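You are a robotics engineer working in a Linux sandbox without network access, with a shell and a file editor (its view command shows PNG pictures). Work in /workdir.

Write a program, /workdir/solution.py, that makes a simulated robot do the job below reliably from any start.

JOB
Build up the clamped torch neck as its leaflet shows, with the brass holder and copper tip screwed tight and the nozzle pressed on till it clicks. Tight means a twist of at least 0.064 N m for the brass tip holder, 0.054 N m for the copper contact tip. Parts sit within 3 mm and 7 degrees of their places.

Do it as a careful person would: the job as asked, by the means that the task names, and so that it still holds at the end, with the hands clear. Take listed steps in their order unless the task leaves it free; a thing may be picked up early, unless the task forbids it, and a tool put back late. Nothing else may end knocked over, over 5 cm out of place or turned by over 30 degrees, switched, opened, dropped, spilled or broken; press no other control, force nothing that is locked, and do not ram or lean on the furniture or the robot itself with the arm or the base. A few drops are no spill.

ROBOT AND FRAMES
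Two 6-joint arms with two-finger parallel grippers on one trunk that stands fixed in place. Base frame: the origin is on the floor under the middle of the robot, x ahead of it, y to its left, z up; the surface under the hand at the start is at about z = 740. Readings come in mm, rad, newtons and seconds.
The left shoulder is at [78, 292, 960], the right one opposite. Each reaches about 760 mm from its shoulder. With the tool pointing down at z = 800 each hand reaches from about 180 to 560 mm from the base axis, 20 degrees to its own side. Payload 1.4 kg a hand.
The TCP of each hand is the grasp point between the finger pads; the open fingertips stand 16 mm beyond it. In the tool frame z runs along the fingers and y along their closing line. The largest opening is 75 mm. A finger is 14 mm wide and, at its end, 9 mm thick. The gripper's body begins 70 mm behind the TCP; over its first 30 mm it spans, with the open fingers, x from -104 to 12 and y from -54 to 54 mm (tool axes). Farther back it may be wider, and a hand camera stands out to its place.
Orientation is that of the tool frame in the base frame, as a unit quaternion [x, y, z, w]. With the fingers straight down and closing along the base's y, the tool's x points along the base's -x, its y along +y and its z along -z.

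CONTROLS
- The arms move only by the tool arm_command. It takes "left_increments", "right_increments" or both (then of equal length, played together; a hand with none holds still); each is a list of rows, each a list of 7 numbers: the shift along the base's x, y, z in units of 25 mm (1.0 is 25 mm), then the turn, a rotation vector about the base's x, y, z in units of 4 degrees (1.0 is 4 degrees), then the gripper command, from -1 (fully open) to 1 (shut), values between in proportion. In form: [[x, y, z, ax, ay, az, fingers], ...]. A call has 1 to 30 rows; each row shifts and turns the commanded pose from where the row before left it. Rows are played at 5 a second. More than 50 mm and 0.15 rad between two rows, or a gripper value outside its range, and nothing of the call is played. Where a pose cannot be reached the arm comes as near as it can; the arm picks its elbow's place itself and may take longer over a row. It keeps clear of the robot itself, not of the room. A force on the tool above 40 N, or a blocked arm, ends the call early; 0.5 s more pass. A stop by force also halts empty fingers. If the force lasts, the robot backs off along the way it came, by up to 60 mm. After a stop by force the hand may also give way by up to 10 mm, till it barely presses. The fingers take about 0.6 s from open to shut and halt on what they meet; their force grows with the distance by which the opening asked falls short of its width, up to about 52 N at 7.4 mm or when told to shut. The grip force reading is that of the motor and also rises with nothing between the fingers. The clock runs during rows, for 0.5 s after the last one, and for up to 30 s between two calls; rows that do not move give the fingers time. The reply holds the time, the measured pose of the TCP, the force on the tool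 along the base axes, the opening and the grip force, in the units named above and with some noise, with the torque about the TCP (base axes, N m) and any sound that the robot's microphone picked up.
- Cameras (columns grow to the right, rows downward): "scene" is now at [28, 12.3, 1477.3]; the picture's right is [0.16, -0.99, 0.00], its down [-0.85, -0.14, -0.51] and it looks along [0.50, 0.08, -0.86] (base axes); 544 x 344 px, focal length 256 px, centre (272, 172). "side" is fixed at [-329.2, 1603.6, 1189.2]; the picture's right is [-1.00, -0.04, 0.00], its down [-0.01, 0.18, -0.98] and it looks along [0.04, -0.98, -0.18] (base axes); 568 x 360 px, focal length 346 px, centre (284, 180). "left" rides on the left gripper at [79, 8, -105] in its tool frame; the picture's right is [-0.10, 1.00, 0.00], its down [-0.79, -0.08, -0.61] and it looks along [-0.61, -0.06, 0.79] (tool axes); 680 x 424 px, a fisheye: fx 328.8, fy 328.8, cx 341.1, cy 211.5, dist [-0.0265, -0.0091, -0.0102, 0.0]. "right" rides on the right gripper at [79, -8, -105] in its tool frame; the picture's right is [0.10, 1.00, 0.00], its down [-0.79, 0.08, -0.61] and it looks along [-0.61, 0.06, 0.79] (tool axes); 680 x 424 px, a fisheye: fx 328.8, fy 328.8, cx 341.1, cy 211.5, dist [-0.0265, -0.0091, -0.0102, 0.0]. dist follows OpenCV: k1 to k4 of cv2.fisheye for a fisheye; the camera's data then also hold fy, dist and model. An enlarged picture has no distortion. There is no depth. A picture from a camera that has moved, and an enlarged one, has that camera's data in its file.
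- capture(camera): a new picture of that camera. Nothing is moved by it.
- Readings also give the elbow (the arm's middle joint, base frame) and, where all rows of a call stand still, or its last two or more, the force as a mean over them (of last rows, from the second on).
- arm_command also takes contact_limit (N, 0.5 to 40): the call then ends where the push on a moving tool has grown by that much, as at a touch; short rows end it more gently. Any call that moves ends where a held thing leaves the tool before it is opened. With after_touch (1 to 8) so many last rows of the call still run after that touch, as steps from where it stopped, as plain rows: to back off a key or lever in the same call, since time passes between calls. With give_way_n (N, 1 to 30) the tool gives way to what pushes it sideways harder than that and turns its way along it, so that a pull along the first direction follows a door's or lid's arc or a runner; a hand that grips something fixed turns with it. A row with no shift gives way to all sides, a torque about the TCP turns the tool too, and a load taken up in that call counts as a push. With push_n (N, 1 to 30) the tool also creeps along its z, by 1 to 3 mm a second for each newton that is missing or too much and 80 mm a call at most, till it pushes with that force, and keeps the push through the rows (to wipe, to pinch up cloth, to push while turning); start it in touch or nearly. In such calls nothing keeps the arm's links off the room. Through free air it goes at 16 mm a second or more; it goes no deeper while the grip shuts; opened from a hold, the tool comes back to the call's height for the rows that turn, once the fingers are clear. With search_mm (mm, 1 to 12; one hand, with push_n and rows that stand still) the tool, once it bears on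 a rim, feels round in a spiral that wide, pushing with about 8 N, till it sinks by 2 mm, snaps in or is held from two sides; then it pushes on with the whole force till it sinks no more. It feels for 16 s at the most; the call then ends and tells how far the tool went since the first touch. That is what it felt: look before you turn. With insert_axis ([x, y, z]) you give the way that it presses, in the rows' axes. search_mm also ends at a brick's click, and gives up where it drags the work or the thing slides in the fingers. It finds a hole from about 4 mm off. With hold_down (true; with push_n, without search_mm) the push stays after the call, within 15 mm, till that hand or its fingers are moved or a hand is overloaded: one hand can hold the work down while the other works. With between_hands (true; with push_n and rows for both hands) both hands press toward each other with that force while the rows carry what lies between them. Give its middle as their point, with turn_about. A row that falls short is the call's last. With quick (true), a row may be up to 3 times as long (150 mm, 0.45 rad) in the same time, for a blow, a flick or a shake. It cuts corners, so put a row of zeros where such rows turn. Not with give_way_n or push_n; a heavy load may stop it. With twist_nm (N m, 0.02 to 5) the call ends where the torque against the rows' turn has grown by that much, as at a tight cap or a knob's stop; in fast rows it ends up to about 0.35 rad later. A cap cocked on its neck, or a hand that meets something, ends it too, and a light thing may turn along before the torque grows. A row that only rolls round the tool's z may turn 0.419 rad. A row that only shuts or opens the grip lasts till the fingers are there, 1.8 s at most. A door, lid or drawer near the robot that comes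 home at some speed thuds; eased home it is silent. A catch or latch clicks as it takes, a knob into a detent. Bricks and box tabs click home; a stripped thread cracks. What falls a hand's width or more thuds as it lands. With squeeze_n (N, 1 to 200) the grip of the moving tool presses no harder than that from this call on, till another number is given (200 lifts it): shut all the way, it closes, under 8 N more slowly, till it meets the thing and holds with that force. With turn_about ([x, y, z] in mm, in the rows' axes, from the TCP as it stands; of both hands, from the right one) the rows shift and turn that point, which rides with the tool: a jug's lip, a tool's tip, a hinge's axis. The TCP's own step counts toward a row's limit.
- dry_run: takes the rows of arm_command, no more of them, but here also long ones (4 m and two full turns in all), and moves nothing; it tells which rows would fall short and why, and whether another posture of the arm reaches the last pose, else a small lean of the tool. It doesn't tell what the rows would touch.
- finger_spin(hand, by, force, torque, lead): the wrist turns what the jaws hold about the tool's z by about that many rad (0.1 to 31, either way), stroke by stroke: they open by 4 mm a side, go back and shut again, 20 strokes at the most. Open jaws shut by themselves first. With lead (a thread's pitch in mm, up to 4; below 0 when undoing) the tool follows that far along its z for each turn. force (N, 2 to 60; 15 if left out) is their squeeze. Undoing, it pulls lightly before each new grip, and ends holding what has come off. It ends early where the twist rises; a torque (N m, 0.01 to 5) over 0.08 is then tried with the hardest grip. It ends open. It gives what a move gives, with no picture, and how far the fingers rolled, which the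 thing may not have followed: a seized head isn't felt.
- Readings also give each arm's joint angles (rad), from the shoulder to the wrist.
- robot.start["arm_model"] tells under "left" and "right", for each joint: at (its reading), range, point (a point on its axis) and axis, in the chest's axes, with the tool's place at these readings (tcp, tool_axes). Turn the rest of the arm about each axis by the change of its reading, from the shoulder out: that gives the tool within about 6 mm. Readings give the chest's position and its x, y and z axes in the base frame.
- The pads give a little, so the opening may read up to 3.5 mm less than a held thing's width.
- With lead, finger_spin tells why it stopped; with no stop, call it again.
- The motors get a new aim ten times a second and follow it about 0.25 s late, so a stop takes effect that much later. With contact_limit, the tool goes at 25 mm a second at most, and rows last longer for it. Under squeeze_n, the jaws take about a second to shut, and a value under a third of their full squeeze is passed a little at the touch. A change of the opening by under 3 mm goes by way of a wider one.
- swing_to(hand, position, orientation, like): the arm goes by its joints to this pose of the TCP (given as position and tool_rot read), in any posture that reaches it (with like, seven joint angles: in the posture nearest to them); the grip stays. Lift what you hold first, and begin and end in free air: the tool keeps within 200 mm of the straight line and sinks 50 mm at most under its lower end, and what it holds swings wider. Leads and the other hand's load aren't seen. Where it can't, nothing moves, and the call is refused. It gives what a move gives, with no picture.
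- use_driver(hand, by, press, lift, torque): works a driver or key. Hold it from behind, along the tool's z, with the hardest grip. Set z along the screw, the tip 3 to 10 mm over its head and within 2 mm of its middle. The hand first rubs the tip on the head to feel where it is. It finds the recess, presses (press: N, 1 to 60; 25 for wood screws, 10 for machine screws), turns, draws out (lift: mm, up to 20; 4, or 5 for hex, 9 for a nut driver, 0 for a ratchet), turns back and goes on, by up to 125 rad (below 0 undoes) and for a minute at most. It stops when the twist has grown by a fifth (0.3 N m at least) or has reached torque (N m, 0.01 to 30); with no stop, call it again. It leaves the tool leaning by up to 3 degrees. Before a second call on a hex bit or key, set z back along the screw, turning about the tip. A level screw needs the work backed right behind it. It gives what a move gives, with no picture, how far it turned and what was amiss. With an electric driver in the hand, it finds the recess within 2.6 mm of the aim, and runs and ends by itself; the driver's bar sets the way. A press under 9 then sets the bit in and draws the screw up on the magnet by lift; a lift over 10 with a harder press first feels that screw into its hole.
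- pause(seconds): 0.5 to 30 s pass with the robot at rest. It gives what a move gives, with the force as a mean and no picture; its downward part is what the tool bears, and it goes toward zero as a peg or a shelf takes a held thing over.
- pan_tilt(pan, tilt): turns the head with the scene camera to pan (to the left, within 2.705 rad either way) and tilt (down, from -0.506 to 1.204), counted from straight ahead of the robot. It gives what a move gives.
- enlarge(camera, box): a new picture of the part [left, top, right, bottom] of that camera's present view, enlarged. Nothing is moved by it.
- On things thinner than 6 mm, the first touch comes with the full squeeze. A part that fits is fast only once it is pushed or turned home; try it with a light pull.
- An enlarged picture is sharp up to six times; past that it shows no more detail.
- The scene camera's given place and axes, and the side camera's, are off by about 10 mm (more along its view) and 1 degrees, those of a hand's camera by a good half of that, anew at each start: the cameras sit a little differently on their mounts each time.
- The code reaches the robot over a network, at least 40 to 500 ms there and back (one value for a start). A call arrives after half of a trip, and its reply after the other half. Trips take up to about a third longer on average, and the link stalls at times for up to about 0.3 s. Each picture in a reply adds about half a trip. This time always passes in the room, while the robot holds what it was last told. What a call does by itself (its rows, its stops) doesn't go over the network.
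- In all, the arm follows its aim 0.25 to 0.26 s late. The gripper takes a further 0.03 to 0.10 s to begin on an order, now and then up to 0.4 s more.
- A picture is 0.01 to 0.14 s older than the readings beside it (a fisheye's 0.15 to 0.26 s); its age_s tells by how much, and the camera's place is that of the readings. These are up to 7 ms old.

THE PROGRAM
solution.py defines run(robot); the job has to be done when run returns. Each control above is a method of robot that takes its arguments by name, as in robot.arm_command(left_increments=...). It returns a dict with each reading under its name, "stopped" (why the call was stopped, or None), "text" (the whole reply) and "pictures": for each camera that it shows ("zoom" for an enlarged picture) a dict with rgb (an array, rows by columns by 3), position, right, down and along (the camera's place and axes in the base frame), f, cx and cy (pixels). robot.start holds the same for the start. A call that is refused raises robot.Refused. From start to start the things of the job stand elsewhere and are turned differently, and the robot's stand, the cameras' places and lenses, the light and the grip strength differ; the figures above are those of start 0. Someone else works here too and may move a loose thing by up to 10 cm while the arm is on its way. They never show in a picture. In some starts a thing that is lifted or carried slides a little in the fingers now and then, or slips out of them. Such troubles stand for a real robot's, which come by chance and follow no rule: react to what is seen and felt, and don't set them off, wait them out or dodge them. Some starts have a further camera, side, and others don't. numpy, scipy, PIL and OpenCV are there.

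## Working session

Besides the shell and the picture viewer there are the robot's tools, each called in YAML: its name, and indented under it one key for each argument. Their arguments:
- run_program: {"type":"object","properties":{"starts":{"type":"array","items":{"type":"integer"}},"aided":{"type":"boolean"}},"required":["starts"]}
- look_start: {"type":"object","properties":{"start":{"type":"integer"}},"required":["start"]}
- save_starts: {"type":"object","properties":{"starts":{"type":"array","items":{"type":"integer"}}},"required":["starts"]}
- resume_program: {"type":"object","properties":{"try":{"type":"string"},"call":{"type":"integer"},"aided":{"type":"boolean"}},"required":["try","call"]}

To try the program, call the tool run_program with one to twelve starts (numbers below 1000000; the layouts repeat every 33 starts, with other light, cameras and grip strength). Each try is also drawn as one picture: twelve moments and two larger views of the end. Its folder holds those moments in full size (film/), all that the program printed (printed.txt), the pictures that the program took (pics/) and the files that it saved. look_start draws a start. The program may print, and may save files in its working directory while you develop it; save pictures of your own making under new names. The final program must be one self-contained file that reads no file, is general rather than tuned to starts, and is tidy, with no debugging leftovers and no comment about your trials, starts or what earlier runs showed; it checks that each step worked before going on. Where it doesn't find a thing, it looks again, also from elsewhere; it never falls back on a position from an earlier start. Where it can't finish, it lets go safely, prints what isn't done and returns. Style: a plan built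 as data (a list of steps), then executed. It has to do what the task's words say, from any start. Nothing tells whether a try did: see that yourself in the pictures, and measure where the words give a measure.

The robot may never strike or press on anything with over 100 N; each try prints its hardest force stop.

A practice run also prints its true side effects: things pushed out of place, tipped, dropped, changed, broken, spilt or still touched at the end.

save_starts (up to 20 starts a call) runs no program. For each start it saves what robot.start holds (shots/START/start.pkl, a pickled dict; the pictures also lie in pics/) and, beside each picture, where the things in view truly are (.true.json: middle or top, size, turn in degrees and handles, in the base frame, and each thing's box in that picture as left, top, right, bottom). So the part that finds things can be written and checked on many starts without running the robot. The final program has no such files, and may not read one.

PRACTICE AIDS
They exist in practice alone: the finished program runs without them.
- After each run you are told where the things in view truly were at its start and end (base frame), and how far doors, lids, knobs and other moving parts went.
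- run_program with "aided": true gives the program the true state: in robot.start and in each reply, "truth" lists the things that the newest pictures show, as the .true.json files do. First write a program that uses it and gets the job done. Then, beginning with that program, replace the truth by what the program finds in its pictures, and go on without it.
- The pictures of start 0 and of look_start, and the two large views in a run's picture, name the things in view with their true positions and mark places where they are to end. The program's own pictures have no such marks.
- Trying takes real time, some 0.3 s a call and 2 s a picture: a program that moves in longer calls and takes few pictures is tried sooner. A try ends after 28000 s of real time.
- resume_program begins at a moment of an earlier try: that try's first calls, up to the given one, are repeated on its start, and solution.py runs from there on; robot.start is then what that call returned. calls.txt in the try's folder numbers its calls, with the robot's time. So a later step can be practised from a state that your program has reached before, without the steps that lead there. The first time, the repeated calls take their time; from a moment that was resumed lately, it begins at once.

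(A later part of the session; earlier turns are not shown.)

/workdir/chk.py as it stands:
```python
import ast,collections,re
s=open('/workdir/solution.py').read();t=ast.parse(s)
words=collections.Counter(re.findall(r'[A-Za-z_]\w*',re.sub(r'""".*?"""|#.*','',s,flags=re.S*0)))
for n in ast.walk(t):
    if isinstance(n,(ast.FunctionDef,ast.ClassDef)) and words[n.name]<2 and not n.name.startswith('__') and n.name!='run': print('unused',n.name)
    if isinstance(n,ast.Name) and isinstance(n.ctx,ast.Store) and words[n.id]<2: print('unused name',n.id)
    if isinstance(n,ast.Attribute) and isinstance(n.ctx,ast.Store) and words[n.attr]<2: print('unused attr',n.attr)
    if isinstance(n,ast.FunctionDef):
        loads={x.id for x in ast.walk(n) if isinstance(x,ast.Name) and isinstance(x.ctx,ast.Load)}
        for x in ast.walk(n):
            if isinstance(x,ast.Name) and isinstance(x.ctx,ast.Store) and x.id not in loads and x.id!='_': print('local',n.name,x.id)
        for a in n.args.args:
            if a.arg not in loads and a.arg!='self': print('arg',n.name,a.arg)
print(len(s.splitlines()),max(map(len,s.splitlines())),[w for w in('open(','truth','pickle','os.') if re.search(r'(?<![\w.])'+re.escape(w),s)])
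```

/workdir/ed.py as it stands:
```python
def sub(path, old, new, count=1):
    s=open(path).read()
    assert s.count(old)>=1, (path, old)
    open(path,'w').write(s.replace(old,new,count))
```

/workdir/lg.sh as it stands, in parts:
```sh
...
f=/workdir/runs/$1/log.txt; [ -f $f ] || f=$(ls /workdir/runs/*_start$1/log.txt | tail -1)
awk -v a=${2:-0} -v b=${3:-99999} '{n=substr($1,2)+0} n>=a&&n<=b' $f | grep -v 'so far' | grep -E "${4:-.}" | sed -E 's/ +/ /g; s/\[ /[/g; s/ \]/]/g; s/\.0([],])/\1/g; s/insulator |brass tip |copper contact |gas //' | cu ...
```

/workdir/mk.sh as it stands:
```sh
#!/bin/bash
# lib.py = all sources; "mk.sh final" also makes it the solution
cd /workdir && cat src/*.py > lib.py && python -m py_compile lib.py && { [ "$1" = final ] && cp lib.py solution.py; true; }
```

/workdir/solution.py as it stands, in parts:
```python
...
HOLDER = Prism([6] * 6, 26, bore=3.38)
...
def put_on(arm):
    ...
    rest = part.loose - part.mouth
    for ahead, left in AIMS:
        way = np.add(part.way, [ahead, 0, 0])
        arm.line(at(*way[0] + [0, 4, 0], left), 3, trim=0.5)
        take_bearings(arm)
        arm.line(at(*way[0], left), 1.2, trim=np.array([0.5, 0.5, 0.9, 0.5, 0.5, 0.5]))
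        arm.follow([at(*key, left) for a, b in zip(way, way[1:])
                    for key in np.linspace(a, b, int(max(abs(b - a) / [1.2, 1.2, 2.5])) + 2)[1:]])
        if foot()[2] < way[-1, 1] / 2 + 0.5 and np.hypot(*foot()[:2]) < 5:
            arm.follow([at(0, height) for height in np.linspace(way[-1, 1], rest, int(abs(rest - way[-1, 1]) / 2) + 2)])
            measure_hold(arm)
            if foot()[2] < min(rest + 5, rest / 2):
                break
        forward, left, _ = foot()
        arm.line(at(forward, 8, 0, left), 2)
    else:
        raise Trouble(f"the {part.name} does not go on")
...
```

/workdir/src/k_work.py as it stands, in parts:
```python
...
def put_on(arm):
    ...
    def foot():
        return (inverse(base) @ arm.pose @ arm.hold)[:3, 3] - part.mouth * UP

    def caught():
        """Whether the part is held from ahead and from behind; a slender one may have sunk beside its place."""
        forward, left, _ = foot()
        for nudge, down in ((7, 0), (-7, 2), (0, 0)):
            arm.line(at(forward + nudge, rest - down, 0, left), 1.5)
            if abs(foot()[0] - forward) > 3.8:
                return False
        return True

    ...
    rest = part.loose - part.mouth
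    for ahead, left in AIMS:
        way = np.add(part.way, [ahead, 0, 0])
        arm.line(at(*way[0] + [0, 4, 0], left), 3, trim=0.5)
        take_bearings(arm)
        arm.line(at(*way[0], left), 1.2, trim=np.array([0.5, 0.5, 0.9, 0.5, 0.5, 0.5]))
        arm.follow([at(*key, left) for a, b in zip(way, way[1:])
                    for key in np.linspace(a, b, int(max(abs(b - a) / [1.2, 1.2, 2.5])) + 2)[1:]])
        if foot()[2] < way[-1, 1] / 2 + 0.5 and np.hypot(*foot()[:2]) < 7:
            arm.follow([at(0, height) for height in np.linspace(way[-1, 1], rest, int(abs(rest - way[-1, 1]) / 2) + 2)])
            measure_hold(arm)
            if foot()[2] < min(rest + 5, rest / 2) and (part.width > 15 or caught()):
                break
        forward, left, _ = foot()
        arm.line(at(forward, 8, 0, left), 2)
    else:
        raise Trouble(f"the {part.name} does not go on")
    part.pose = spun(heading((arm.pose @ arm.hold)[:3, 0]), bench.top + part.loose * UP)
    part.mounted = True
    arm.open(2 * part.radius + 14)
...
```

run_program:
  starts: [300,301,302,303,304,305,306,307,308,309,310,311]
  aided: true

```text
start 300: the program ran to its end; ended at 861 s after 569 calls; force stops 1, the hardest at 40 N; side effects: none; picture: runs/069_start300/film.png
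truly, at the start (base frame, mm): insulator ring middle [345.0, -116.0, 746.0], turned 172.0 degrees; gas diffuser middle [326.0, 32.0, 752.0], turned -40.0 degrees; brass tip holder middle [494.0, -77.0, 753.0], turned 115.0 degrees; copper contact tip middle [362.0, -170.0, 757.0], turned 173.0 degrees; conical nozzle middle [486.0, 16.0, 778.0], turned -179.0 degrees; yellow control lead middle [407.0, -370.0, 745.0]; yellow plug middle [523.0, -340.0, 749.0], turned -90.0 degrees; black power lead middle [408.0, -505.0, 746.0]; yellow plug middle [523.0, -400.0, 749.0], turned -90.0 degrees; blue peg board middle [455.0, -63.0, 753.0], turned -80.0 degrees; black plug middle [523.0, -475.0, 751.0], turned -90.0 degrees; black plug middle [523.0, -535.0, 751.0], turned -90.0 degrees
truly, at the end (base frame, mm): insulator ring middle [556.0, -25.0, 861.0], turned 135.0 degrees; gas diffuser middle [555.0, -25.0, 895.0], turned -53.0 degrees; brass tip holder middle [556.0, -25.0, 896.0], turned 59.0 degrees; copper contact tip middle [556.0, -25.0, 921.0], turned 143.0 degrees; conical nozzle middle [486.0, 16.0, 778.0], turned -179.0 degrees; blue peg board middle [455.0, -63.0, 753.0], turned -80.0 degrees; leaflet middle [796.0, -57.0, 873.0], turned -97.0 degrees; yellow plug middle [523.0, -340.0, 749.0], turned -90.0 degrees; yellow control lead middle [407.0, -370.0, 745.0]; yellow plug middle [523.0, -400.0, 749.0], turned -90.0 degrees
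BIAS 4.7
Trouble: the right arm stopped short: stopped in row 1 (right hand): the force on the tool passed its limit at 40 N (the readings are from after the stop); the commanded pose is now the measured one.
Trouble: the brass tip holder does not go on.
ALL DONE real 948 s, 569 calls

start 301: the program ran to its end; ended at 995 s after 649 calls; force stops 0; side effects: th tip on the floor; picture: runs/069_start301/film.png
truly, at the start (base frame, mm): insulator ring middle [327.0, -151.0, 746.0], turned -155.0 degrees; gas diffuser middle [482.0, -207.0, 752.0], turned -54.0 degrees; brass tip holder middle [333.0, 147.0, 753.0], turned -125.0 degrees; copper contact tip middle [533.0, 55.0, 757.0], turned 137.0 degrees; conical nozzle middle [427.0, 134.0, 778.0], turned -172.0 degrees; yellow control lead middle [407.0, -370.0, 745.0]; yellow plug middle [523.0, -340.0, 749.0], turned -90.0 degrees; black power lead middle [408.0, -505.0, 746.0]; yellow plug middle [523.0, -400.0, 749.0], turned -90.0 degrees; black plug middle [523.0, -475.0, 751.0], turned -90.0 degrees; blue peg board middle [406.0, -45.0, 753.0], turned -90.0 degrees; black plug middle [523.0, -535.0, 751.0], turned -90.0 degrees
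truly, at the end (base frame, mm): insulator ring middle [556.0, -25.0, 861.0], turned 160.0 degrees; gas diffuser middle [557.0, -25.0, 895.0], turned -24.0 degrees; brass tip holder middle [556.0, -25.0, 896.0], turned 164.0 degrees; copper contact tip middle [99.0, -191.0, 5.0], turned 112.0 degrees; conical nozzle middle [427.0, 134.0, 778.0], turned -172.0 degrees; yellow control lead middle [407.0, -370.0, 745.0]; black power lead middle [408.0, -505.0, 746.0]; yellow plug middle [523.0, -400.0, 749.0], turned -90.0 degrees; black plug middle [523.0, -475.0, 751.0], turned -90.0 degrees; yellow plug middle [523.0, -340.0, 749.0], turned -90.0 degrees; black plug middle [523.0, -535.0, 751.0], turned -90.0 degrees; red plug middle [523.0, -610.0, 748.0], turned -90.0 degrees; blue peg board middle [406.0, -45.0, 753.0], turned -90.0 degrees
BIAS -6.5
Trouble: the copper contact tip is not on the neck.
Trouble: the copper contact tip is nowhere to be seen.
Trouble: the copper contact tip is nowhere to be seen.
Trouble: the copper contact tip is nowhere to be seen.
ABORTED

start 302: the program ran to its end; ended at 2317 s after 1643 calls; force stops 0; side effects: none; picture: runs/069_start302/film.png
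truly, at the start (base frame, mm): insulator ring middle [492.0, 225.0, 746.0], turned -125.0 degrees; gas diffuser middle [492.0, 44.0, 752.0], turned 151.0 degrees; brass tip holder middle [462.0, 100.0, 753.0], turned -180.0 degrees; copper contact tip middle [441.0, -86.0, 757.0], turned 150.0 degrees; conical nozzle middle [319.0, 116.0, 778.0], turned 14.0 degrees; black power lead middle [408.0, -305.0, 746.0]; black plug middle [523.0, -275.0, 751.0], turned -90.0 degrees; black plug middle [523.0, -335.0, 751.0], turned -90.0 degrees; yellow control lead middle [407.0, -170.0, 745.0]; yellow plug middle [523.0, -200.0, 749.0], turned -90.0 degrees; red plug middle [523.0, -410.0, 748.0], turned -90.0 degrees; yellow plug middle [523.0, -140.0, 749.0], turned -90.0 degrees; blue peg board middle [406.0, 155.0, 753.0], turned -90.0 degrees
truly, at the end (base frame, mm): insulator ring middle [556.0, 175.0, 861.0], turned -139.0 degrees; gas diffuser middle [492.0, 44.0, 752.0], turned 151.0 degrees; brass tip holder middle [490.0, 234.0, 753.0], turned -45.0 degrees; copper contact tip middle [441.0, -86.0, 757.0], turned 150.0 degrees; conical nozzle middle [319.0, 116.0, 778.0], turned 14.0 degrees
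BIAS 6.0
Trouble: the brass tip holder does not go on.
Trouble: the brass tip holder does not go on.
Trouble: the brass tip holder does not go on.
Trouble: the brass tip holder does not go on.
Trouble: the brass tip holder does not go on.
Trouble: the brass tip holder does not go on.
Trouble: the brass tip holder does not go on.
Trouble: the brass tip holder does not go on.
Trouble: the brass tip holder does not go on.
Trouble: the brass tip holder does not go on.
NOT DONE set the brass tip holder on the stud

start 303: the program ran to its end; ended at 980 s after 651 calls; force stops 0; side effects: th tip on the floor; picture: runs/069_start303/film.png
truly, at the start (base frame, mm): insulator ring middle [357.0, -151.0, 754.0], turned -169.0 degrees; gas diffuser middle [309.0, 69.0, 752.0], turned -8.0 degrees; brass tip holder middle [424.0, 60.0, 753.0], turned -175.0 degrees; copper contact tip middle [339.0, -254.0, 757.0], turned 88.0 degrees; conical nozzle middle [284.0, 152.0, 778.0], turned -40.0 degrees; blue peg board middle [368.0, 16.0, 753.0], turned -92.0 degrees; yellow control lead middle [357.0, -320.0, 745.0]; yellow plug middle [473.0, -290.0, 749.0], turned -90.0 degrees; yellow plug middle [473.0, -350.0, 749.0], turned -90.0 degrees; black power lead middle [358.0, -455.0, 746.0]
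truly, at the end (base frame, mm): insulator ring middle [506.0, 24.0, 861.0], turned -69.0 degrees; gas diffuser middle [507.0, 25.0, 895.0], turned -36.0 degrees; brass tip holder middle [506.0, 25.0, 896.0], turned -174.0 degrees; copper contact tip middle [329.0, 298.0, 5.0], turned 41.0 degrees; conical nozzle middle [284.0, 152.0, 778.0], turned -40.0 degrees; yellow control lead middle [357.0, -320.0, 745.0]; black power lead middle [358.0, -455.0, 746.0]; yellow plug middle [473.0, -350.0, 749.0], turned -90.0 degrees; black plug middle [473.0, -425.0, 751.0], turned -90.0 degrees; yellow plug middle [473.0, -290.0, 749.0], turned -90.0 degrees; black plug middle [473.0, -485.0, 751.0], turned -90.0 degrees; red plug middle [473.0, -560.0, 748.0], turned -90.0 degrees; blue peg board middle [368.0, 16.0, 753.0], turned -92.0 degrees
BIAS -5.5
Trouble: the copper contact tip is not on the neck.
Trouble: the copper contact tip is nowhere to be seen.
Trouble: the copper contact tip is nowhere to be seen.
Trouble: the copper contact tip is nowhere to be seen.
ABORTED

start 304: the program ran to its end; ended at 555 s after 392 calls; force stops 0; side effects: none; picture: runs/069_start304/film.png
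truly, at the start (base frame, mm): insulator ring middle [340.0, 24.0, 746.0], turned -92.0 degrees; gas diffuser middle [472.0, -124.0, 752.0], turned 175.0 degrees; brass tip holder middle [337.0, -213.0, 753.0], turned 180.0 degrees; copper contact tip middle [355.0, 78.0, 757.0], turned -46.0 degrees; conical nozzle middle [486.0, 99.0, 778.0], turned 34.0 degrees; yellow control lead middle [407.0, -370.0, 745.0]; yellow plug middle [523.0, -340.0, 749.0], turned -90.0 degrees; black power lead middle [408.0, -505.0, 746.0]; yellow plug middle [523.0, -400.0, 749.0], turned -90.0 degrees; black plug middle [523.0, -475.0, 751.0], turned -90.0 degrees; blue peg board middle [406.0, -45.0, 753.0], turned -90.0 degrees; black plug middle [523.0, -535.0, 751.0], turned -90.0 degrees
truly, at the end (base frame, mm): insulator ring middle [557.0, -25.0, 861.0], turned -147.0 degrees; gas diffuser middle [556.0, -24.0, 895.0], turned -155.0 degrees; brass tip holder middle [556.0, -25.0, 896.0], turned -121.0 degrees; copper contact tip middle [556.0, -25.0, 921.0], turned -49.0 degrees; conical nozzle middle [486.0, 99.0, 778.0], turned 34.0 degrees; blue peg board middle [406.0, -45.0, 753.0], turned -90.0 degrees; leaflet middle [812.0, -76.0, 873.0], turned -101.0 degrees; yellow plug middle [523.0, -340.0, 749.0], turned -90.0 degrees; yellow control lead middle [407.0, -370.0, 745.0]; yellow plug middle [523.0, -400.0, 749.0], turned -90.0 degrees
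BIAS 0
Trouble: the insulator ring is not where it was.
ALL DONE real 682 s, 392 calls

start 305: the program ran to its end; ended at 555 s after 351 calls; force stops 0; side effects: none; picture: runs/069_start305/film.png
truly, at the start (base frame, mm): insulator ring middle [401.0, 63.0, 753.0], turned 15.0 degrees; gas diffuser middle [371.0, 44.0, 750.0], turned -130.0 degrees; brass tip holder middle [563.0, 71.0, 753.0], turned -97.0 degrees; copper contact tip middle [291.0, -100.0, 757.0], turned 93.0 degrees; conical nozzle middle [373.0, 113.0, 778.0], turned 114.0 degrees; yellow control lead middle [168.0, -196.0, 745.0]; yellow plug middle [271.0, -257.0, 749.0], turned -135.0 degrees; blue peg board middle [453.0, 71.0, 753.0], turned -128.0 degrees; yellow plug middle [229.0, -299.0, 749.0], turned -135.0 degrees; black plug middle [176.0, -352.0, 751.0], turned -135.0 degrees; black power lead middle [73.0, -292.0, 746.0]; black plug middle [133.0, -395.0, 751.0], turned -135.0 degrees; leaflet middle [647.0, -212.0, 873.0], turned -116.0 degrees
truly, at the end (base frame, mm): insulator ring middle [517.0, -58.0, 861.0], turned -109.0 degrees; gas diffuser middle [516.0, -58.0, 895.0], turned 162.0 degrees; brass tip holder middle [517.0, -57.0, 896.0], turned -106.0 degrees; copper contact tip middle [517.0, -57.0, 921.0], turned 32.0 degrees; conical nozzle middle [373.0, 113.0, 778.0], turned 112.0 degrees; leaflet middle [647.0, -212.0, 873.0], turned -116.0 degrees; blue peg board middle [455.0, 72.0, 753.0], turned -128.0 degrees; yellow plug middle [271.0, -257.0, 749.0], turned -135.0 degrees; yellow plug middle [229.0, -299.0, 749.0], turned -135.0 degrees; yellow control lead middle [168.0, -196.0, 745.0]
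BIAS 0
ALL DONE real 643 s, 351 calls

start 306: the program ran to its end; ended at 503 s after 355 calls; force stops 0; side effects: none; picture: runs/069_start306/film.png
truly, at the start (base frame, mm): insulator ring middle [339.0, -51.0, 758.0], turned 114.0 degrees; gas diffuser middle [577.0, 103.0, 752.0], turned -148.0 degrees; brass tip holder middle [390.0, -112.0, 753.0], turned 21.0 degrees; copper contact tip middle [337.0, -186.0, 757.0], turned -94.0 degrees; conical nozzle middle [319.0, 43.0, 778.0], turned -48.0 degrees; yellow plug middle [271.0, -257.0, 749.0], turned -135.0 degrees; yellow plug middle [229.0, -299.0, 749.0], turned -135.0 degrees; yellow control lead middle [168.0, -196.0, 745.0]; blue peg board middle [430.0, 58.0, 753.0], turned -136.0 degrees; black plug middle [176.0, -352.0, 751.0], turned -135.0 degrees; leaflet middle [676.0, -219.0, 873.0], turned -139.0 degrees
truly, at the end (base frame, mm): insulator ring middle [517.0, -57.0, 861.0], turned 98.0 degrees; gas diffuser middle [517.0, -57.0, 895.0], turned -165.0 degrees; brass tip holder middle [517.0, -57.0, 896.0], turned 44.0 degrees; copper contact tip middle [517.0, -57.0, 921.0], turned 2.0 degrees; conical nozzle middle [319.0, 43.0, 778.0], turned -48.0 degrees; blue peg board middle [430.0, 58.0, 753.0], turned -136.0 degrees; leaflet middle [676.0, -219.0, 873.0], turned -139.0 degrees; yellow plug middle [271.0, -257.0, 749.0], turned -135.0 degrees; yellow plug middle [229.0, -299.0, 749.0], turned -135.0 degrees; yellow control lead middle [168.0, -196.0, 745.0]
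BIAS 4.7
ALL DONE real 591 s, 355 calls

start 307: the program ran to its end; ended at 2295 s after 1674 calls; force stops 0; side effects: none; picture: runs/069_start307/film.png
truly, at the start (base frame, mm): insulator ring middle [384.0, 208.0, 746.0], turned 117.0 degrees; gas diffuser middle [427.0, -144.0, 752.0], turned 61.0 degrees; brass tip holder middle [446.0, 76.0, 753.0], turned -21.0 degrees; copper contact tip middle [283.0, -128.0, 757.0], turned -67.0 degrees; conical nozzle middle [362.0, -200.0, 778.0], turned 62.0 degrees; blue peg board middle [356.0, 5.0, 753.0], turned -90.0 degrees; yellow control lead middle [357.0, -320.0, 745.0]; yellow plug middle [473.0, -290.0, 749.0], turned -90.0 degrees; yellow plug middle [473.0, -350.0, 749.0], turned -90.0 degrees; black power lead middle [358.0, -455.0, 746.0]; black plug middle [473.0, -425.0, 751.0], turned -90.0 degrees
truly, at the end (base frame, mm): insulator ring middle [506.0, 25.0, 861.0], turned 84.0 degrees; gas diffuser middle [506.0, 24.0, 895.0], turned 136.0 degrees; brass tip holder middle [506.0, 25.0, 896.0], turned -76.0 degrees; copper contact tip middle [450.0, 150.0, 745.0], turned 90.0 degrees; conical nozzle middle [362.0, -200.0, 778.0], turned 62.0 degrees
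BIAS -6.5
Trouble: the copper contact tip is not on the neck.
Trouble: the copper contact tip lies badly in the fingers.
Trouble: the left arm stopped short: out of reach.
Trouble: the copper contact tip lies badly in the fingers.
Trouble: the copper contact tip lies badly in the fingers.
Trouble: the copper contact tip lies badly in the fingers.
Trouble: the copper contact tip lies badly in the fingers.
Trouble: the copper contact tip lies badly in the fingers.
Trouble: the left arm stopped short: out of reach.
Trouble: the copper contact tip lies badly in the fingers.
NOT DONE set the copper contact tip in the holder

start 308: the program ran to its end; ended at 663 s after 463 calls; force stops 0; side effects: none; picture: runs/069_start308/film.png
truly, at the start (base frame, mm): insulator ring middle [542.0, 195.0, 746.0], turned -160.0 degrees; gas diffuser middle [397.0, 74.0, 752.0], turned -80.0 degrees; brass tip holder middle [417.0, -107.0, 765.0], turned 86.0 degrees; conical nozzle middle [286.0, -25.0, 778.0], turned -122.0 degrees; yellow control lead middle [238.0, -196.0, 745.0]; blue peg board middle [430.0, -61.0, 753.0], turned -139.0 degrees; yellow plug middle [342.0, -257.0, 749.0], turned -135.0 degrees; yellow plug middle [299.0, -299.0, 749.0], turned -135.0 degrees; black power lead middle [143.0, -292.0, 746.0]; black plug middle [246.0, -352.0, 751.0], turned -135.0 degrees; black plug middle [204.0, -395.0, 751.0], turned -135.0 degrees
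truly, at the end (base frame, mm): insulator ring middle [588.0, -58.0, 861.0], turned 165.0 degrees; gas diffuser middle [588.0, -57.0, 895.0], turned -54.0 degrees; brass tip holder middle [588.0, -57.0, 896.0], turned 16.0 degrees; copper contact tip middle [588.0, -57.0, 921.0], turned 12.0 degrees; conical nozzle middle [286.0, -25.0, 778.0], turned -122.0 degrees; leaflet middle [694.0, -181.0, 873.0], turned -139.0 degrees; blue peg board middle [430.0, -61.0, 753.0], turned -139.0 degrees; yellow plug middle [342.0, -257.0, 749.0], turned -135.0 degrees; yellow plug middle [299.0, -299.0, 749.0], turned -135.0 degrees; yellow control lead middle [238.0, -196.0, 745.0]
BIAS 6.0
ALL DONE real 767 s, 463 calls

start 309: the program ran to its end; ended at 2045 s after 1339 calls; force stops 0; side effects: none; picture: runs/069_start309/film.png
truly, at the start (base frame, mm): insulator ring middle [578.0, 41.0, 746.0], turned -51.0 degrees; gas diffuser middle [465.0, -35.0, 752.0], turned -115.0 degrees; brass tip holder middle [336.0, -61.0, 746.0], turned -132.0 degrees; copper contact tip middle [418.0, 0.0, 757.0], turned -154.0 degrees; conical nozzle middle [313.0, 69.0, 778.0], turned -87.0 degrees; yellow control lead middle [168.0, -196.0, 745.0]; blue peg board middle [375.0, 37.0, 753.0], turned -136.0 degrees; yellow plug middle [271.0, -257.0, 749.0], turned -135.0 degrees; yellow plug middle [229.0, -299.0, 749.0], turned -135.0 degrees; black plug middle [176.0, -352.0, 751.0], turned -135.0 degrees; leaflet middle [617.0, -199.0, 873.0], turned -140.0 degrees
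truly, at the end (base frame, mm): insulator ring middle [517.0, -58.0, 861.0], turned -15.0 degrees; gas diffuser middle [517.0, -57.0, 895.0], turned -87.0 degrees; brass tip holder middle [517.0, -57.0, 896.0], turned 126.0 degrees; copper contact tip middle [517.0, -57.0, 921.0], turned -126.0 degrees; conical nozzle middle [313.0, 69.0, 778.0], turned -87.0 degrees; leaflet middle [617.0, -199.0, 873.0], turned -140.0 degrees; blue peg board middle [381.0, 27.0, 753.0], turned -133.0 degrees; yellow plug middle [271.0, -257.0, 749.0], turned -135.0 degrees; yellow plug middle [229.0, -299.0, 749.0], turned -135.0 degrees; yellow control lead middle [168.0, -196.0, 745.0]
BIAS -5.5
Trouble: the brass tip holder is upside down.
Trouble: the fingers have missed the brass tip holder.
Trouble: the right arm stopped short: out of reach.
Trouble: the brass tip holder does not go on.
Trouble: the brass tip holder lies badly in the fingers.
Trouble: the brass tip holder lies badly in the fingers.
Trouble: the brass tip holder lies badly in the fingers.
ALL DONE real 2024 s, 1339 calls

start 310: the program ran to its end; ended at 600 s after 379 calls; force stops 0; side effects: none; picture: runs/069_start310/film.png
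truly, at the start (base frame, mm): insulator ring middle [260.0, -447.0, 746.0], turned 162.0 degrees; gas diffuser middle [388.0, -110.0, 752.0], turned -143.0 degrees; brass tip holder middle [525.0, -177.0, 753.0], turned -5.0 degrees; copper contact tip middle [523.0, -245.0, 757.0], turned -134.0 degrees; conical nozzle middle [362.0, -331.0, 778.0], turned 110.0 degrees; yellow control lead middle [132.0, -443.0, 745.0]; yellow plug middle [236.0, -505.0, 749.0], turned -135.0 degrees; blue peg board middle [361.0, -213.0, 753.0], turned -135.0 degrees; yellow plug middle [193.0, -547.0, 749.0], turned -135.0 degrees; black plug middle [140.0, -600.0, 751.0], turned -135.0 degrees; black power lead middle [37.0, -539.0, 746.0]; black plug middle [98.0, -642.0, 751.0], turned -135.0 degrees; leaflet middle [619.0, -490.0, 873.0], turned -136.0 degrees
truly, at the end (base frame, mm): insulator ring middle [482.0, -305.0, 861.0], turned -95.0 degrees; gas diffuser middle [482.0, -305.0, 895.0], turned 111.0 degrees; brass tip holder middle [482.0, -305.0, 896.0], turned -45.0 degrees; copper contact tip middle [482.0, -305.0, 921.0], turned -60.0 degrees; conical nozzle middle [362.0, -331.0, 778.0], turned 110.0 degrees; blue peg board middle [361.0, -213.0, 753.0], turned -135.0 degrees; leaflet middle [619.0, -490.0, 873.0], turned -136.0 degrees; yellow plug middle [236.0, -505.0, 749.0], turned -135.0 degrees; yellow control lead middle [132.0, -443.0, 745.0]; yellow plug middle [193.0, -547.0, 749.0], turned -135.0 degrees
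BIAS 0
Trouble: the gas diffuser is not where it was.
ALL DONE real 670 s, 379 calls

start 311: the program ran to its end; ended at 711 s after 406 calls; force stops 0; side effects: none; picture: runs/069_start311/film.png
truly, at the start (base frame, mm): insulator ring middle [575.0, 217.0, 746.0], turned 26.0 degrees; gas diffuser middle [311.0, -51.0, 752.0], turned 0.0 degrees; brass tip holder middle [498.0, -65.0, 753.0], turned 174.0 degrees; copper contact tip middle [494.0, 187.0, 757.0], turned 40.0 degrees; conical nozzle middle [379.0, 82.0, 778.0], turned 75.0 degrees; yellow control lead middle [238.0, -196.0, 745.0]; yellow plug middle [342.0, -257.0, 749.0], turned -135.0 degrees; yellow plug middle [299.0, -299.0, 749.0], turned -135.0 degrees; blue peg board middle [467.0, 35.0, 753.0], turned -135.0 degrees; black power lead middle [143.0, -292.0, 746.0]; black plug middle [246.0, -352.0, 751.0], turned -135.0 degrees; black plug middle [204.0, -395.0, 751.0], turned -135.0 degrees
truly, at the end (base frame, mm): insulator ring middle [588.0, -57.0, 861.0], turned 49.0 degrees; gas diffuser middle [588.0, -57.0, 895.0], turned -82.0 degrees; brass tip holder middle [588.0, -57.0, 896.0], turned 175.0 degrees; copper contact tip middle [588.0, -57.0, 921.0], turned 1.0 degrees; conical nozzle middle [379.0, 82.0, 778.0], turned 75.0 degrees; leaflet middle [708.0, -227.0, 873.0], turned -125.0 degrees; blue peg board middle [467.0, 35.0, 753.0], turned -135.0 degrees; yellow plug middle [342.0, -257.0, 749.0], turned -135.0 degrees; yellow plug middle [299.0, -299.0, 749.0], turned -135.0 degrees; yellow control lead middle [238.0, -196.0, 745.0]
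BIAS 0
ALL DONE real 746 s, 406 calls
```

```bash
cd /workdir; head -3 solution.py; cp old/final_v4.py solution.py; cmp solution.py old/final_v4.py && echo restored
F='s/ +/ /g; s/\[ /[/g; s/ \]/]/g; s/\.0([],])/\1/g; s/insulator |brass tip |copper contact |gas //; s/held \[.*rel/held rel/'
for s in 301 303 307; do echo == $s; n=$(grep -n "is not on the neck" runs/069_start$s/log.txt | head -1 | cut -d: -f1); head -$n runs/069_start$s/log.txt | grep -E "foot|held|!!" | tail -11 | sed -E "$F" | cut -c1-130; done
echo == 300; n=$(grep -n "stopped short" runs/069_start300/log.txt | head -1 | cut -d: -f1); head -$n runs/069_start300/log.txt | tail -14 | sed -E "$F" | cut -c1-150
```

```text
import sys,os; sys.path.insert(0,'/workdir')
import devrun,lib,numpy as np
BIAS=[4.7,-6.5,6.0,-5.5,0,0]
restored
== 301
[357 542s] foot [-0.08 0.02 34.18 0.18 -0.21] miss [0.05 -0.07 -0.82] F [2.6 0.4 -0.1]
[358 543s] foot [-2.75 0.2 33.9 0.08 -0.19] miss [0.2 0.24 0.91] F [3.7 1.5 0.8]
[361 544s] see tip held rel [-1.96 -1.57 33.59] gap 8.3 ([549, -29, 933], 150, 2, [916, 951])
[362 547s] foot [-2.83 0.36 29.71 0.18 0.04] miss [0.04 0.46 0.72] F [4.2 2. 2.]
[363 550s] foot [-2.49 -0.01 22.69 0.48 0.05] miss [-1.99 -1.08 2.71] F [-3.2 -1.9 4.2]
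[364 551s] foot [-2.21 0.03 22.91 0.31 0.02] miss [-1.83 -0.96 1.93] F [-3.6 -2.4 2.6]
[366 552s] see tip held rel [-2.38 -1.24 23.15] gap 8.3 ([548, -28, 924], 150, 2, [907, 941])
[367 554s] foot [-2.46 0.59 22.74 0.98 0.11] miss [-5.82 -2.54 1.76] F [-7.9 -4.5 4.1]
[368 557s] foot [-4.24 -0.1 23.89 -1.68 0.01] miss [4.15 2.1 4.83] F [3.7 2.3 2.]
[369 559s] foot [-3.04 -0.05 23.63 -0.66 0.07] miss [-0.55 -0.4 2.61] F [-4.4 -1.8 0.]
[370 560s] !! arm_command heard: thud
== 303
[393 581s] foot [-0.36 -0.24 33.97 0.09 0.21] miss [-0.34 0.05 -1.03] F [1.5 -1.8 0.5]
[394 582s] foot [-2.88 0.61 32.86 0.02 0.07] miss [0.45 0.49 -0.14] F [5.6 -4.4 0.4]
[397 583s] see tip held rel [-2.31 2.83 32.27] gap 8.4 ([499, 31, 932], 135, 2, [915, 949])
[398 585s] foot [-2.04 0.41 31.26 -0.16 -0.1] miss [0.94 -0.16 2.26] F [0.1 0.4 0.8]
[399 588s] foot [-2.82 0.73 22.37 0.18 -0.23] miss [-2.02 1.95 2.38] F [-3.1 2.1 5.5]
[400 589s] foot [-2.55 1.29 22.23 0.19 -0.29] miss [-1.51 2.24 1.24] F [-4.7 2.3 6.5]
[402 590s] see tip held rel [-1.62 2.49 22.25] gap 8.4 ([501, 31, 924], 135, 2, [907, 941])
[403 592s] foot [-2.16 1.99 21.7 1.29 -0.09] miss [-4.67 3.6 0.73] F [-8. 5. 6.6]
[404 595s] foot [-3.15 1.45 23.06 -1.6 -0.02] miss [4.99 -2.85 4.] F [3.3 -2.1 4.2]
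[405 596s] foot [-2.61 1.78 22.44 -0.41 -0.08] miss [0.12 0.45 1.42] F [-4.5 3.8 1.3]
[406 598s] !! arm_command heard: thud
== 307
[360 531s] foot [-0.94 -0.1 33.96 0.06 -0.03] miss [-0.84 0.39 -1.04] F [3.3 -2.5 -0.2]
[361 531s] foot [-3.51 0.95 32.39 0.06 -0.03] miss [0.1 1.03 -0.6] F [3.3 -1.7 0.7]
[364 533s] see tip held rel [-2.32 2.77 32.39] gap 8.5 ([498, 31, 932], 36, 1, [915, 950])
[365 536s] foot [-2.34 -1.14 31.3 -0.14 0.34] miss [-0.02 -1.13 2.29] F [-2.1 1.5 -0.3]
[366 538s] foot [-1.93 -0.66 22.31 0.42 0.07] miss [-1.78 0.41 2.33] F [-1.6 1.4 7.3]
[367 539s] foot [-1.99 -1.1 22.41 0.34 -0.02] miss [-2.13 0.06 1.43] F [-4.7 1.8 4.9]
[369 540s] see tip held rel [-2.42 0.25 22.52] gap 8.5 ([499, 28, 924], 36, 2, [907, 941])
[370 543s] foot [-1.29 -1.24 21.64 1.12 0.01] miss [-4.75 2.9 0.69] F [-7.8 6. 8.8]
[371 545s] foot [-2.69 -1.62 22.9 -1.53 -0.07] miss [4.54 -3.56 3.81] F [2.9 -1.1 3.]
[372 547s] foot [-1.9 -1.47 22.56 -0.26 -0.03] miss [-0.09 -0.4 1.54] F [-4.4 2.8 2.4]
[373 549s] !! arm_command heard: thud
== 300
[46 62s] neck r [-0.45 0.18 -0.21 -0.04 0.09 -0.01] 0.89 445
[48 66s] travel r [0.78 0.79 1.09 0.74 2.48 1.01] shift [-0.02 0.5 -0.12]
[50 67s] neck r [-0.22 -1.16 -0.22 -0.17 -0.13 -0.02] 0.86 441
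[52 73s] travel r [0.54 0.44 1.69 0.09 1.63 0.04] shift [-0.38 0.06 -0.03]
[54 74s] neck r [0.65 -0.19 -0.01 0.04 -0.18 -0.01] 0.86 440
[56 80s] travel r [0.31 0.76 1.14 0.68 0.76 -0.93] shift [-0.45 0.3 -0.33]
[58 81s] neck r [0.32 0.14 -0.08 0.21 -0.26 -0.01] 0.90 442
[61 92s] travel r [0.66 0.17 2.83 -0.69 1.69 0.1] shift [0. 0. 0.]
[63 93s] see ring loose [3.79 2.47 1.23 -0.12 0.18 0.] 0.84 373 | rel [-208.47 -90.22 -141.74] gap 43.2 ([345, -116, 746], 172, 0, [740, 752])
[63 93s] plan ring r c2 l45 lo1 o14 p8 [347.37 -114.22 757.46] z[35.08 20.26] yaw -150.0 None at [-213. -91. -137.]
[67 98s] see ring loose [-0.05 -0.33 0.25 -0.18 0.37 0.] 0.80 370 | rel [-212.28 -93.02 -142.75] gap 43.2 ([345, -116, 746], 172, 0, [740, 752])
[72 104s] settled [-0.45 -0.86 -0.03] F [-17.6 -15.7 29.6]
[73 105s] !! arm_command stopped in row 1 (right hand): the force on the tool passed its limit at 40 N (the readings are from after the stop); the com
[73 105s] Trouble: the right arm stopped short: stopped in row 1 (right hand): the force on the tool passed its limit at 40 N (the readings are from a
```

```bash
cd /workdir && F='s/ +/ /g; s/\[ /[/g; s/ \]/]/g; s/\.0([],])/\1/g; s/insulator |brass tip |copper contact |gas //; s/held \[.*rel/held rel/'
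for s in 304 305 310 311; do for p in "tip holder" "contact tip"; do echo == $s $p; n=$(grep -n "$p on " runs/069_start$s/log.txt | head -1 | cut -d: -f1); head -$n runs/069_start$s/log.txt | grep -E "foot|held|!!| on " | tail -6 | sed -E "$F" | cut -c1-150; done; done; diff lib.py old/final_v4.py | wc -l
```

```text
== 304 tip holder
[173 241s] foot [-0.16 -0.13 2.85 -0.26 -0.11] miss [-0.15 -0.3 -0.17] F [-3.4 -2.7 -0.4]
[175 242s] see holder held rel [-0.63 -0.43 2.7] gap 10.8 ([556, -25, 899], -121, 0, [886, 912])
[176 244s] foot [-0.71 -0.79 2.19 1.53 0.23] miss [-5.14 -3.63 -0.75] F [-9.4 -5.6 3.3]
[177 247s] foot [-0.88 -0.39 3.08 -1.54 0.26] miss [5.49 2.85 2.01] F [5.3 3.4 0.3]
[178 249s] foot [-0.36 0.14 2.69 -0.26 0.27] miss [0.09 0.4 -0.32] F [-5.6 -1.9 -0.7]
[184 253s] see holder on [-1.02 -0.61 0.65 0.11 -0.03 -0.17] 0.79 306 | rel [-1.02 -0.61 3.65] gap 27.7 ([556, -25, 899], -120, 0, [886, 912])
== 304 contact tip
[381 542s] foot [0.07 -0.1 21.16 -0.38 0.12] miss [-0.08 -0.09 0.14] F [-2.4 -1.5 -1.9]
[383 544s] see tip held rel [0.3 -0.35 21.08] gap 8.3 ([556, -25, 921], -49, 1, [904, 938])
[384 546s] foot [0.03 -0.79 20.2 1.04 0.19] miss [-5.59 -3.44 -0.76] F [-8.2 -3.8 2.4]
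[385 548s] foot [-0.52 -0.42 21.45 -1.53 0.12] miss [4.88 2.89 2.37] F [6.9 2.4 0.3]
[386 550s] foot [0.03 -0.98 20.77 -0.3 -0.04] miss [0.08 -0.56 -0.25] F [-4.1 -3.6 -2.6]
[392 554s] see tip on [-0.38 -0.23 0.53 -0.01 -0.12 0.] 0.98 129 | rel [-0.38 -0.23 21.53] gap 24.6 ([556, -25, 921], -49, 0, [904, 938])
== 305 tip holder
[125 196s] foot [-1.27 0.19 3.05 0.45 -0.11] miss [-1. -0.36 0.07] F [-2.5 0.5 2.2]
[127 197s] see holder held rel [-1.17 -0.43 2.96] gap 12.3 ([517, -57, 899], -91, 0, [886, 912])
[128 199s] foot [-1.08 -0.01 2.61 1.28 0.08] miss [-5.48 -2.99 -0.33] F [-8.5 -4.2 3.1]
[129 202s] foot [-0.77 -0.58 3.98 -1.68 -0.08] miss [6.27 2.4 2.89] F [5.9 4.2 -3.3]
[130 204s] foot [-0.61 -0.47 4.41 -0.3 -0.06] miss [0.73 -0.35 1.4] F [-6. -1.6 -0.2]
[136 209s] see holder on [-1.33 -0.66 0.98 0.1 -0.4 2.15] 0.88 306 | rel [-1.33 -0.66 3.98] gap 27.5 ([517, -57, 899], -89, 0, [886, 912])
== 305 contact tip
[340 540s] foot [-0.27 -0.03 20.8 -0.04 0.07] miss [-0.26 -0.13 -0.2] F [-4.6 -2.4 -0.5]
[342 541s] see tip held rel [-0.43 -0.1 20.76] gap 8.4 ([517, -57, 921], 31, 1, [904, 938])
[343 544s] foot [-0.14 -0.37 19.93 1.2 0.03] miss [-5.24 -3.24 -1.01] F [-10.5 -5.4 3.8]
[344 546s] foot [-0.87 -0.25 21.18 -1.49 0.08] miss [5.32 2.42 2.08] F [6.5 2.9 1.8]
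[345 548s] foot [-0.29 -0.13 20.92 -0.31 0.15] miss [0.06 -0.15 -0.1] F [-3.7 -2.8 -0.8]
[351 554s] see tip on [-1.61 -0.93 1.07 0.08 -0.27 0.] 0.90 129 | rel [-1.61 -0.93 22.07] gap 24.6 ([517, -57, 921], 32, 0, [904, 938])
== 310 tip holder
[131 189s] foot [-0.98 0.37 2.63 0.16 0.08] miss [-0.9 0.43 -0.37] F [-5.9 -0.4 4.1]
[133 190s] see holder held rel [-0.96 0.39 2.63] gap 11.1 ([482, -305, 899], -30, 0, [886, 912])
[134 193s] foot [-0.76 0.14 1.54 1.12 0.01] miss [-6.26 -0.08 -1.43] F [-15.3 0.5 12.8]
[135 196s] foot [-1.29 0.64 3.31 -1.86 0.01] miss [5.81 0.14 2.24] F [4.2 0.3 -1.4]
[136 197s] foot [-0.28 0.19 2.73 -0.48 0.03] miss [0.46 -0.18 -0.29] F [-4.3 -0.9 1.2]
[142 203s] see holder on [-1.08 0.07 0.74 0.06 -0.23 0.84] 0.92 306 | rel [-1.08 0.07 3.74] gap 28.1 ([482, -305, 899], -30, 0, [886, 912])
== 310 contact tip
[368 585s] foot [-0.9 1.05 20.93 0.15 -0.4] miss [-0.8 0.84 -0.06] F [-1.6 -0.4 2.9]
[370 586s] see tip held rel [-0.88 0.91 20.88] gap 8.7 ([482, -305, 921], -60, 0, [904, 938])
[371 588s] foot [-0.56 1.2 20.28 0.87 0.12] miss [-6.19 0.49 -0.69] F [-9.3 0. 6.8]
[372 591s] foot [-1.07 0.92 22.05 -1.59 -0.17] miss [5.96 -0.21 2.97] F [5. -0.2 -1.1]
[373 593s] foot [-0.37 2.33 21.59 -0.47 -0.22] miss [0.31 1.29 0.57] F [-3.7 0. -0.7]
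[379 598s] see tip on [-0.6 0.07 0.75 0.03 -0.27 0.] 0.98 127 | rel [-0.6 0.07 21.75] gap 23.6 ([482, -305, 921], -60, 0, [904, 938])
== 311 tip holder
[199 341s] foot [-1.17 0.94 3. 0.08 0.16] miss [-1.45 0.47 0.] F [4.9 3. 2.7]
[201 342s] see holder held rel [-1.42 0.49 2.67] gap 10.7 ([588, -57, 899], 175, 0, [886, 912])
[202 345s] foot [-1.11 0.71 1.68 1.4 0.12] miss [-5.74 -2.81 -1.27] F [-10.5 -4.2 2.9]
[203 348s] foot [-1.22 0.79 3.21 -1.5 0.1] miss [5.77 2.34 2.14] F [7.6 2.3 -0.3]
[204 350s] foot [-1.19 0.53 2.81 -0.03 0.05] miss [0.1 -0.47 -0.19] F [-5.1 -2.5 -2.3]
[210 356s] see holder on [-1.47 -0.76 0.89 0.05 -0.46 -0.71] 0.90 306 | rel [-1.47 -0.76 3.89] gap 28.1 ([588, -57, 899], 175, 0, [886, 912])
== 311 contact tip
[395 694s] foot [-0.76 0.21 21.72 0.12 -0.05] miss [-0.72 -0.11 0.72] F [1.8 0.4 1.5]
[397 696s] see tip held rel [-0.01 0.07 21.36] gap 8.3 ([588, -57, 921], 2, 0, [904, 938])
[398 698s] foot [0.33 -0.64 20.95 1.3 0.1] miss [-5.28 -3.04 0.01] F [2.4 0.4 5.9]
[399 701s] foot [-0.24 -0.66 22.07 -1.68 0.21] miss [5.68 1.83 2.96] F [8.4 4.1 -1.6]
[400 703s] foot [0.23 0.14 23.28 -0.33 0.07] miss [0. 0.12 2.26] F [-3.9 -2.4 -1.6]
[406 709s] see tip on [-1.8 -0.74 1.34 0.18 -0.38 0.] 0.90 129 | rel [-1.8 -0.74 22.34] gap 24.4 ([588, -57, 921], 1, 0, [904, 938])
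33
```

```bash
cd /workdir && python - <<'E'
from ed import sub
sub('src/k_work.py','''and np.hypot(*foot()[:2]) < 7:''','''and np.hypot(*foot()[:2]) < 5:''')
sub('src/k_work.py','''(part.width > 15 or caught())''','''(part.shape is not HOLDER or on_stud())''')
sub('src/k_work.py','''    def caught():
        """Whether the part is held from ahead and from behind; a slender one may have sunk beside its place."""
''','''    def on_stud():
        """Whether the part is held from ahead and from behind, and so has not sunk beside the stud."""
''')
E
./mk.sh final && diff solution.py old/final_v4.py; python chk.py; cp solution.py old/final_v5.py; cp -r src old/src_v5final
```

```text
1645,1646c1645,1646
< def resting_place(arm, part, hold, good=lambda foot: True, gap=0.0):
<     """The grasp with which a held part can be left at a good place, gap over the table; standing, if that can be."""
---
> def resting_place(arm, part, hold, good=lambda foot: True):
>     """The grasp with which a held part can be left at a good place on the table; standing, if that can be done."""
1654c1654
<         foot = part.about(spot + (part.depth(R) + gap) * UP, R)
---
>         foot = part.about(spot + part.depth(R) * UP, R)
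1829,1837d1828
<     def on_stud():
<         """Whether the part is held from ahead and from behind, and so has not sunk beside the stud."""
<         forward, left, _ = foot()
<         for nudge, down in ((7, 0), (-7, 2), (0, 0)):
<             arm.line(at(forward + nudge, rest - down, 0, left), 1.5)
<             if abs(foot()[0] - forward) > 3.8:
<                 return False
<         return True
< 
1858c1849
<             if foot()[2] < min(rest + 5, rest / 2) and (part.shape is not HOLDER or on_stud()):
---
>             if foot()[2] < min(rest + 5, rest / 2):
2116,2117c2107
<                 places = (resting_place(arm, arm.load, arm.hold, gap=gap) for gap in (0, 3, 7, 14, 28))
<                 place = next(filter(None, places), None)
---
>                 place = resting_place(arm, arm.load, arm.hold)
2171 120 ['open(']
```

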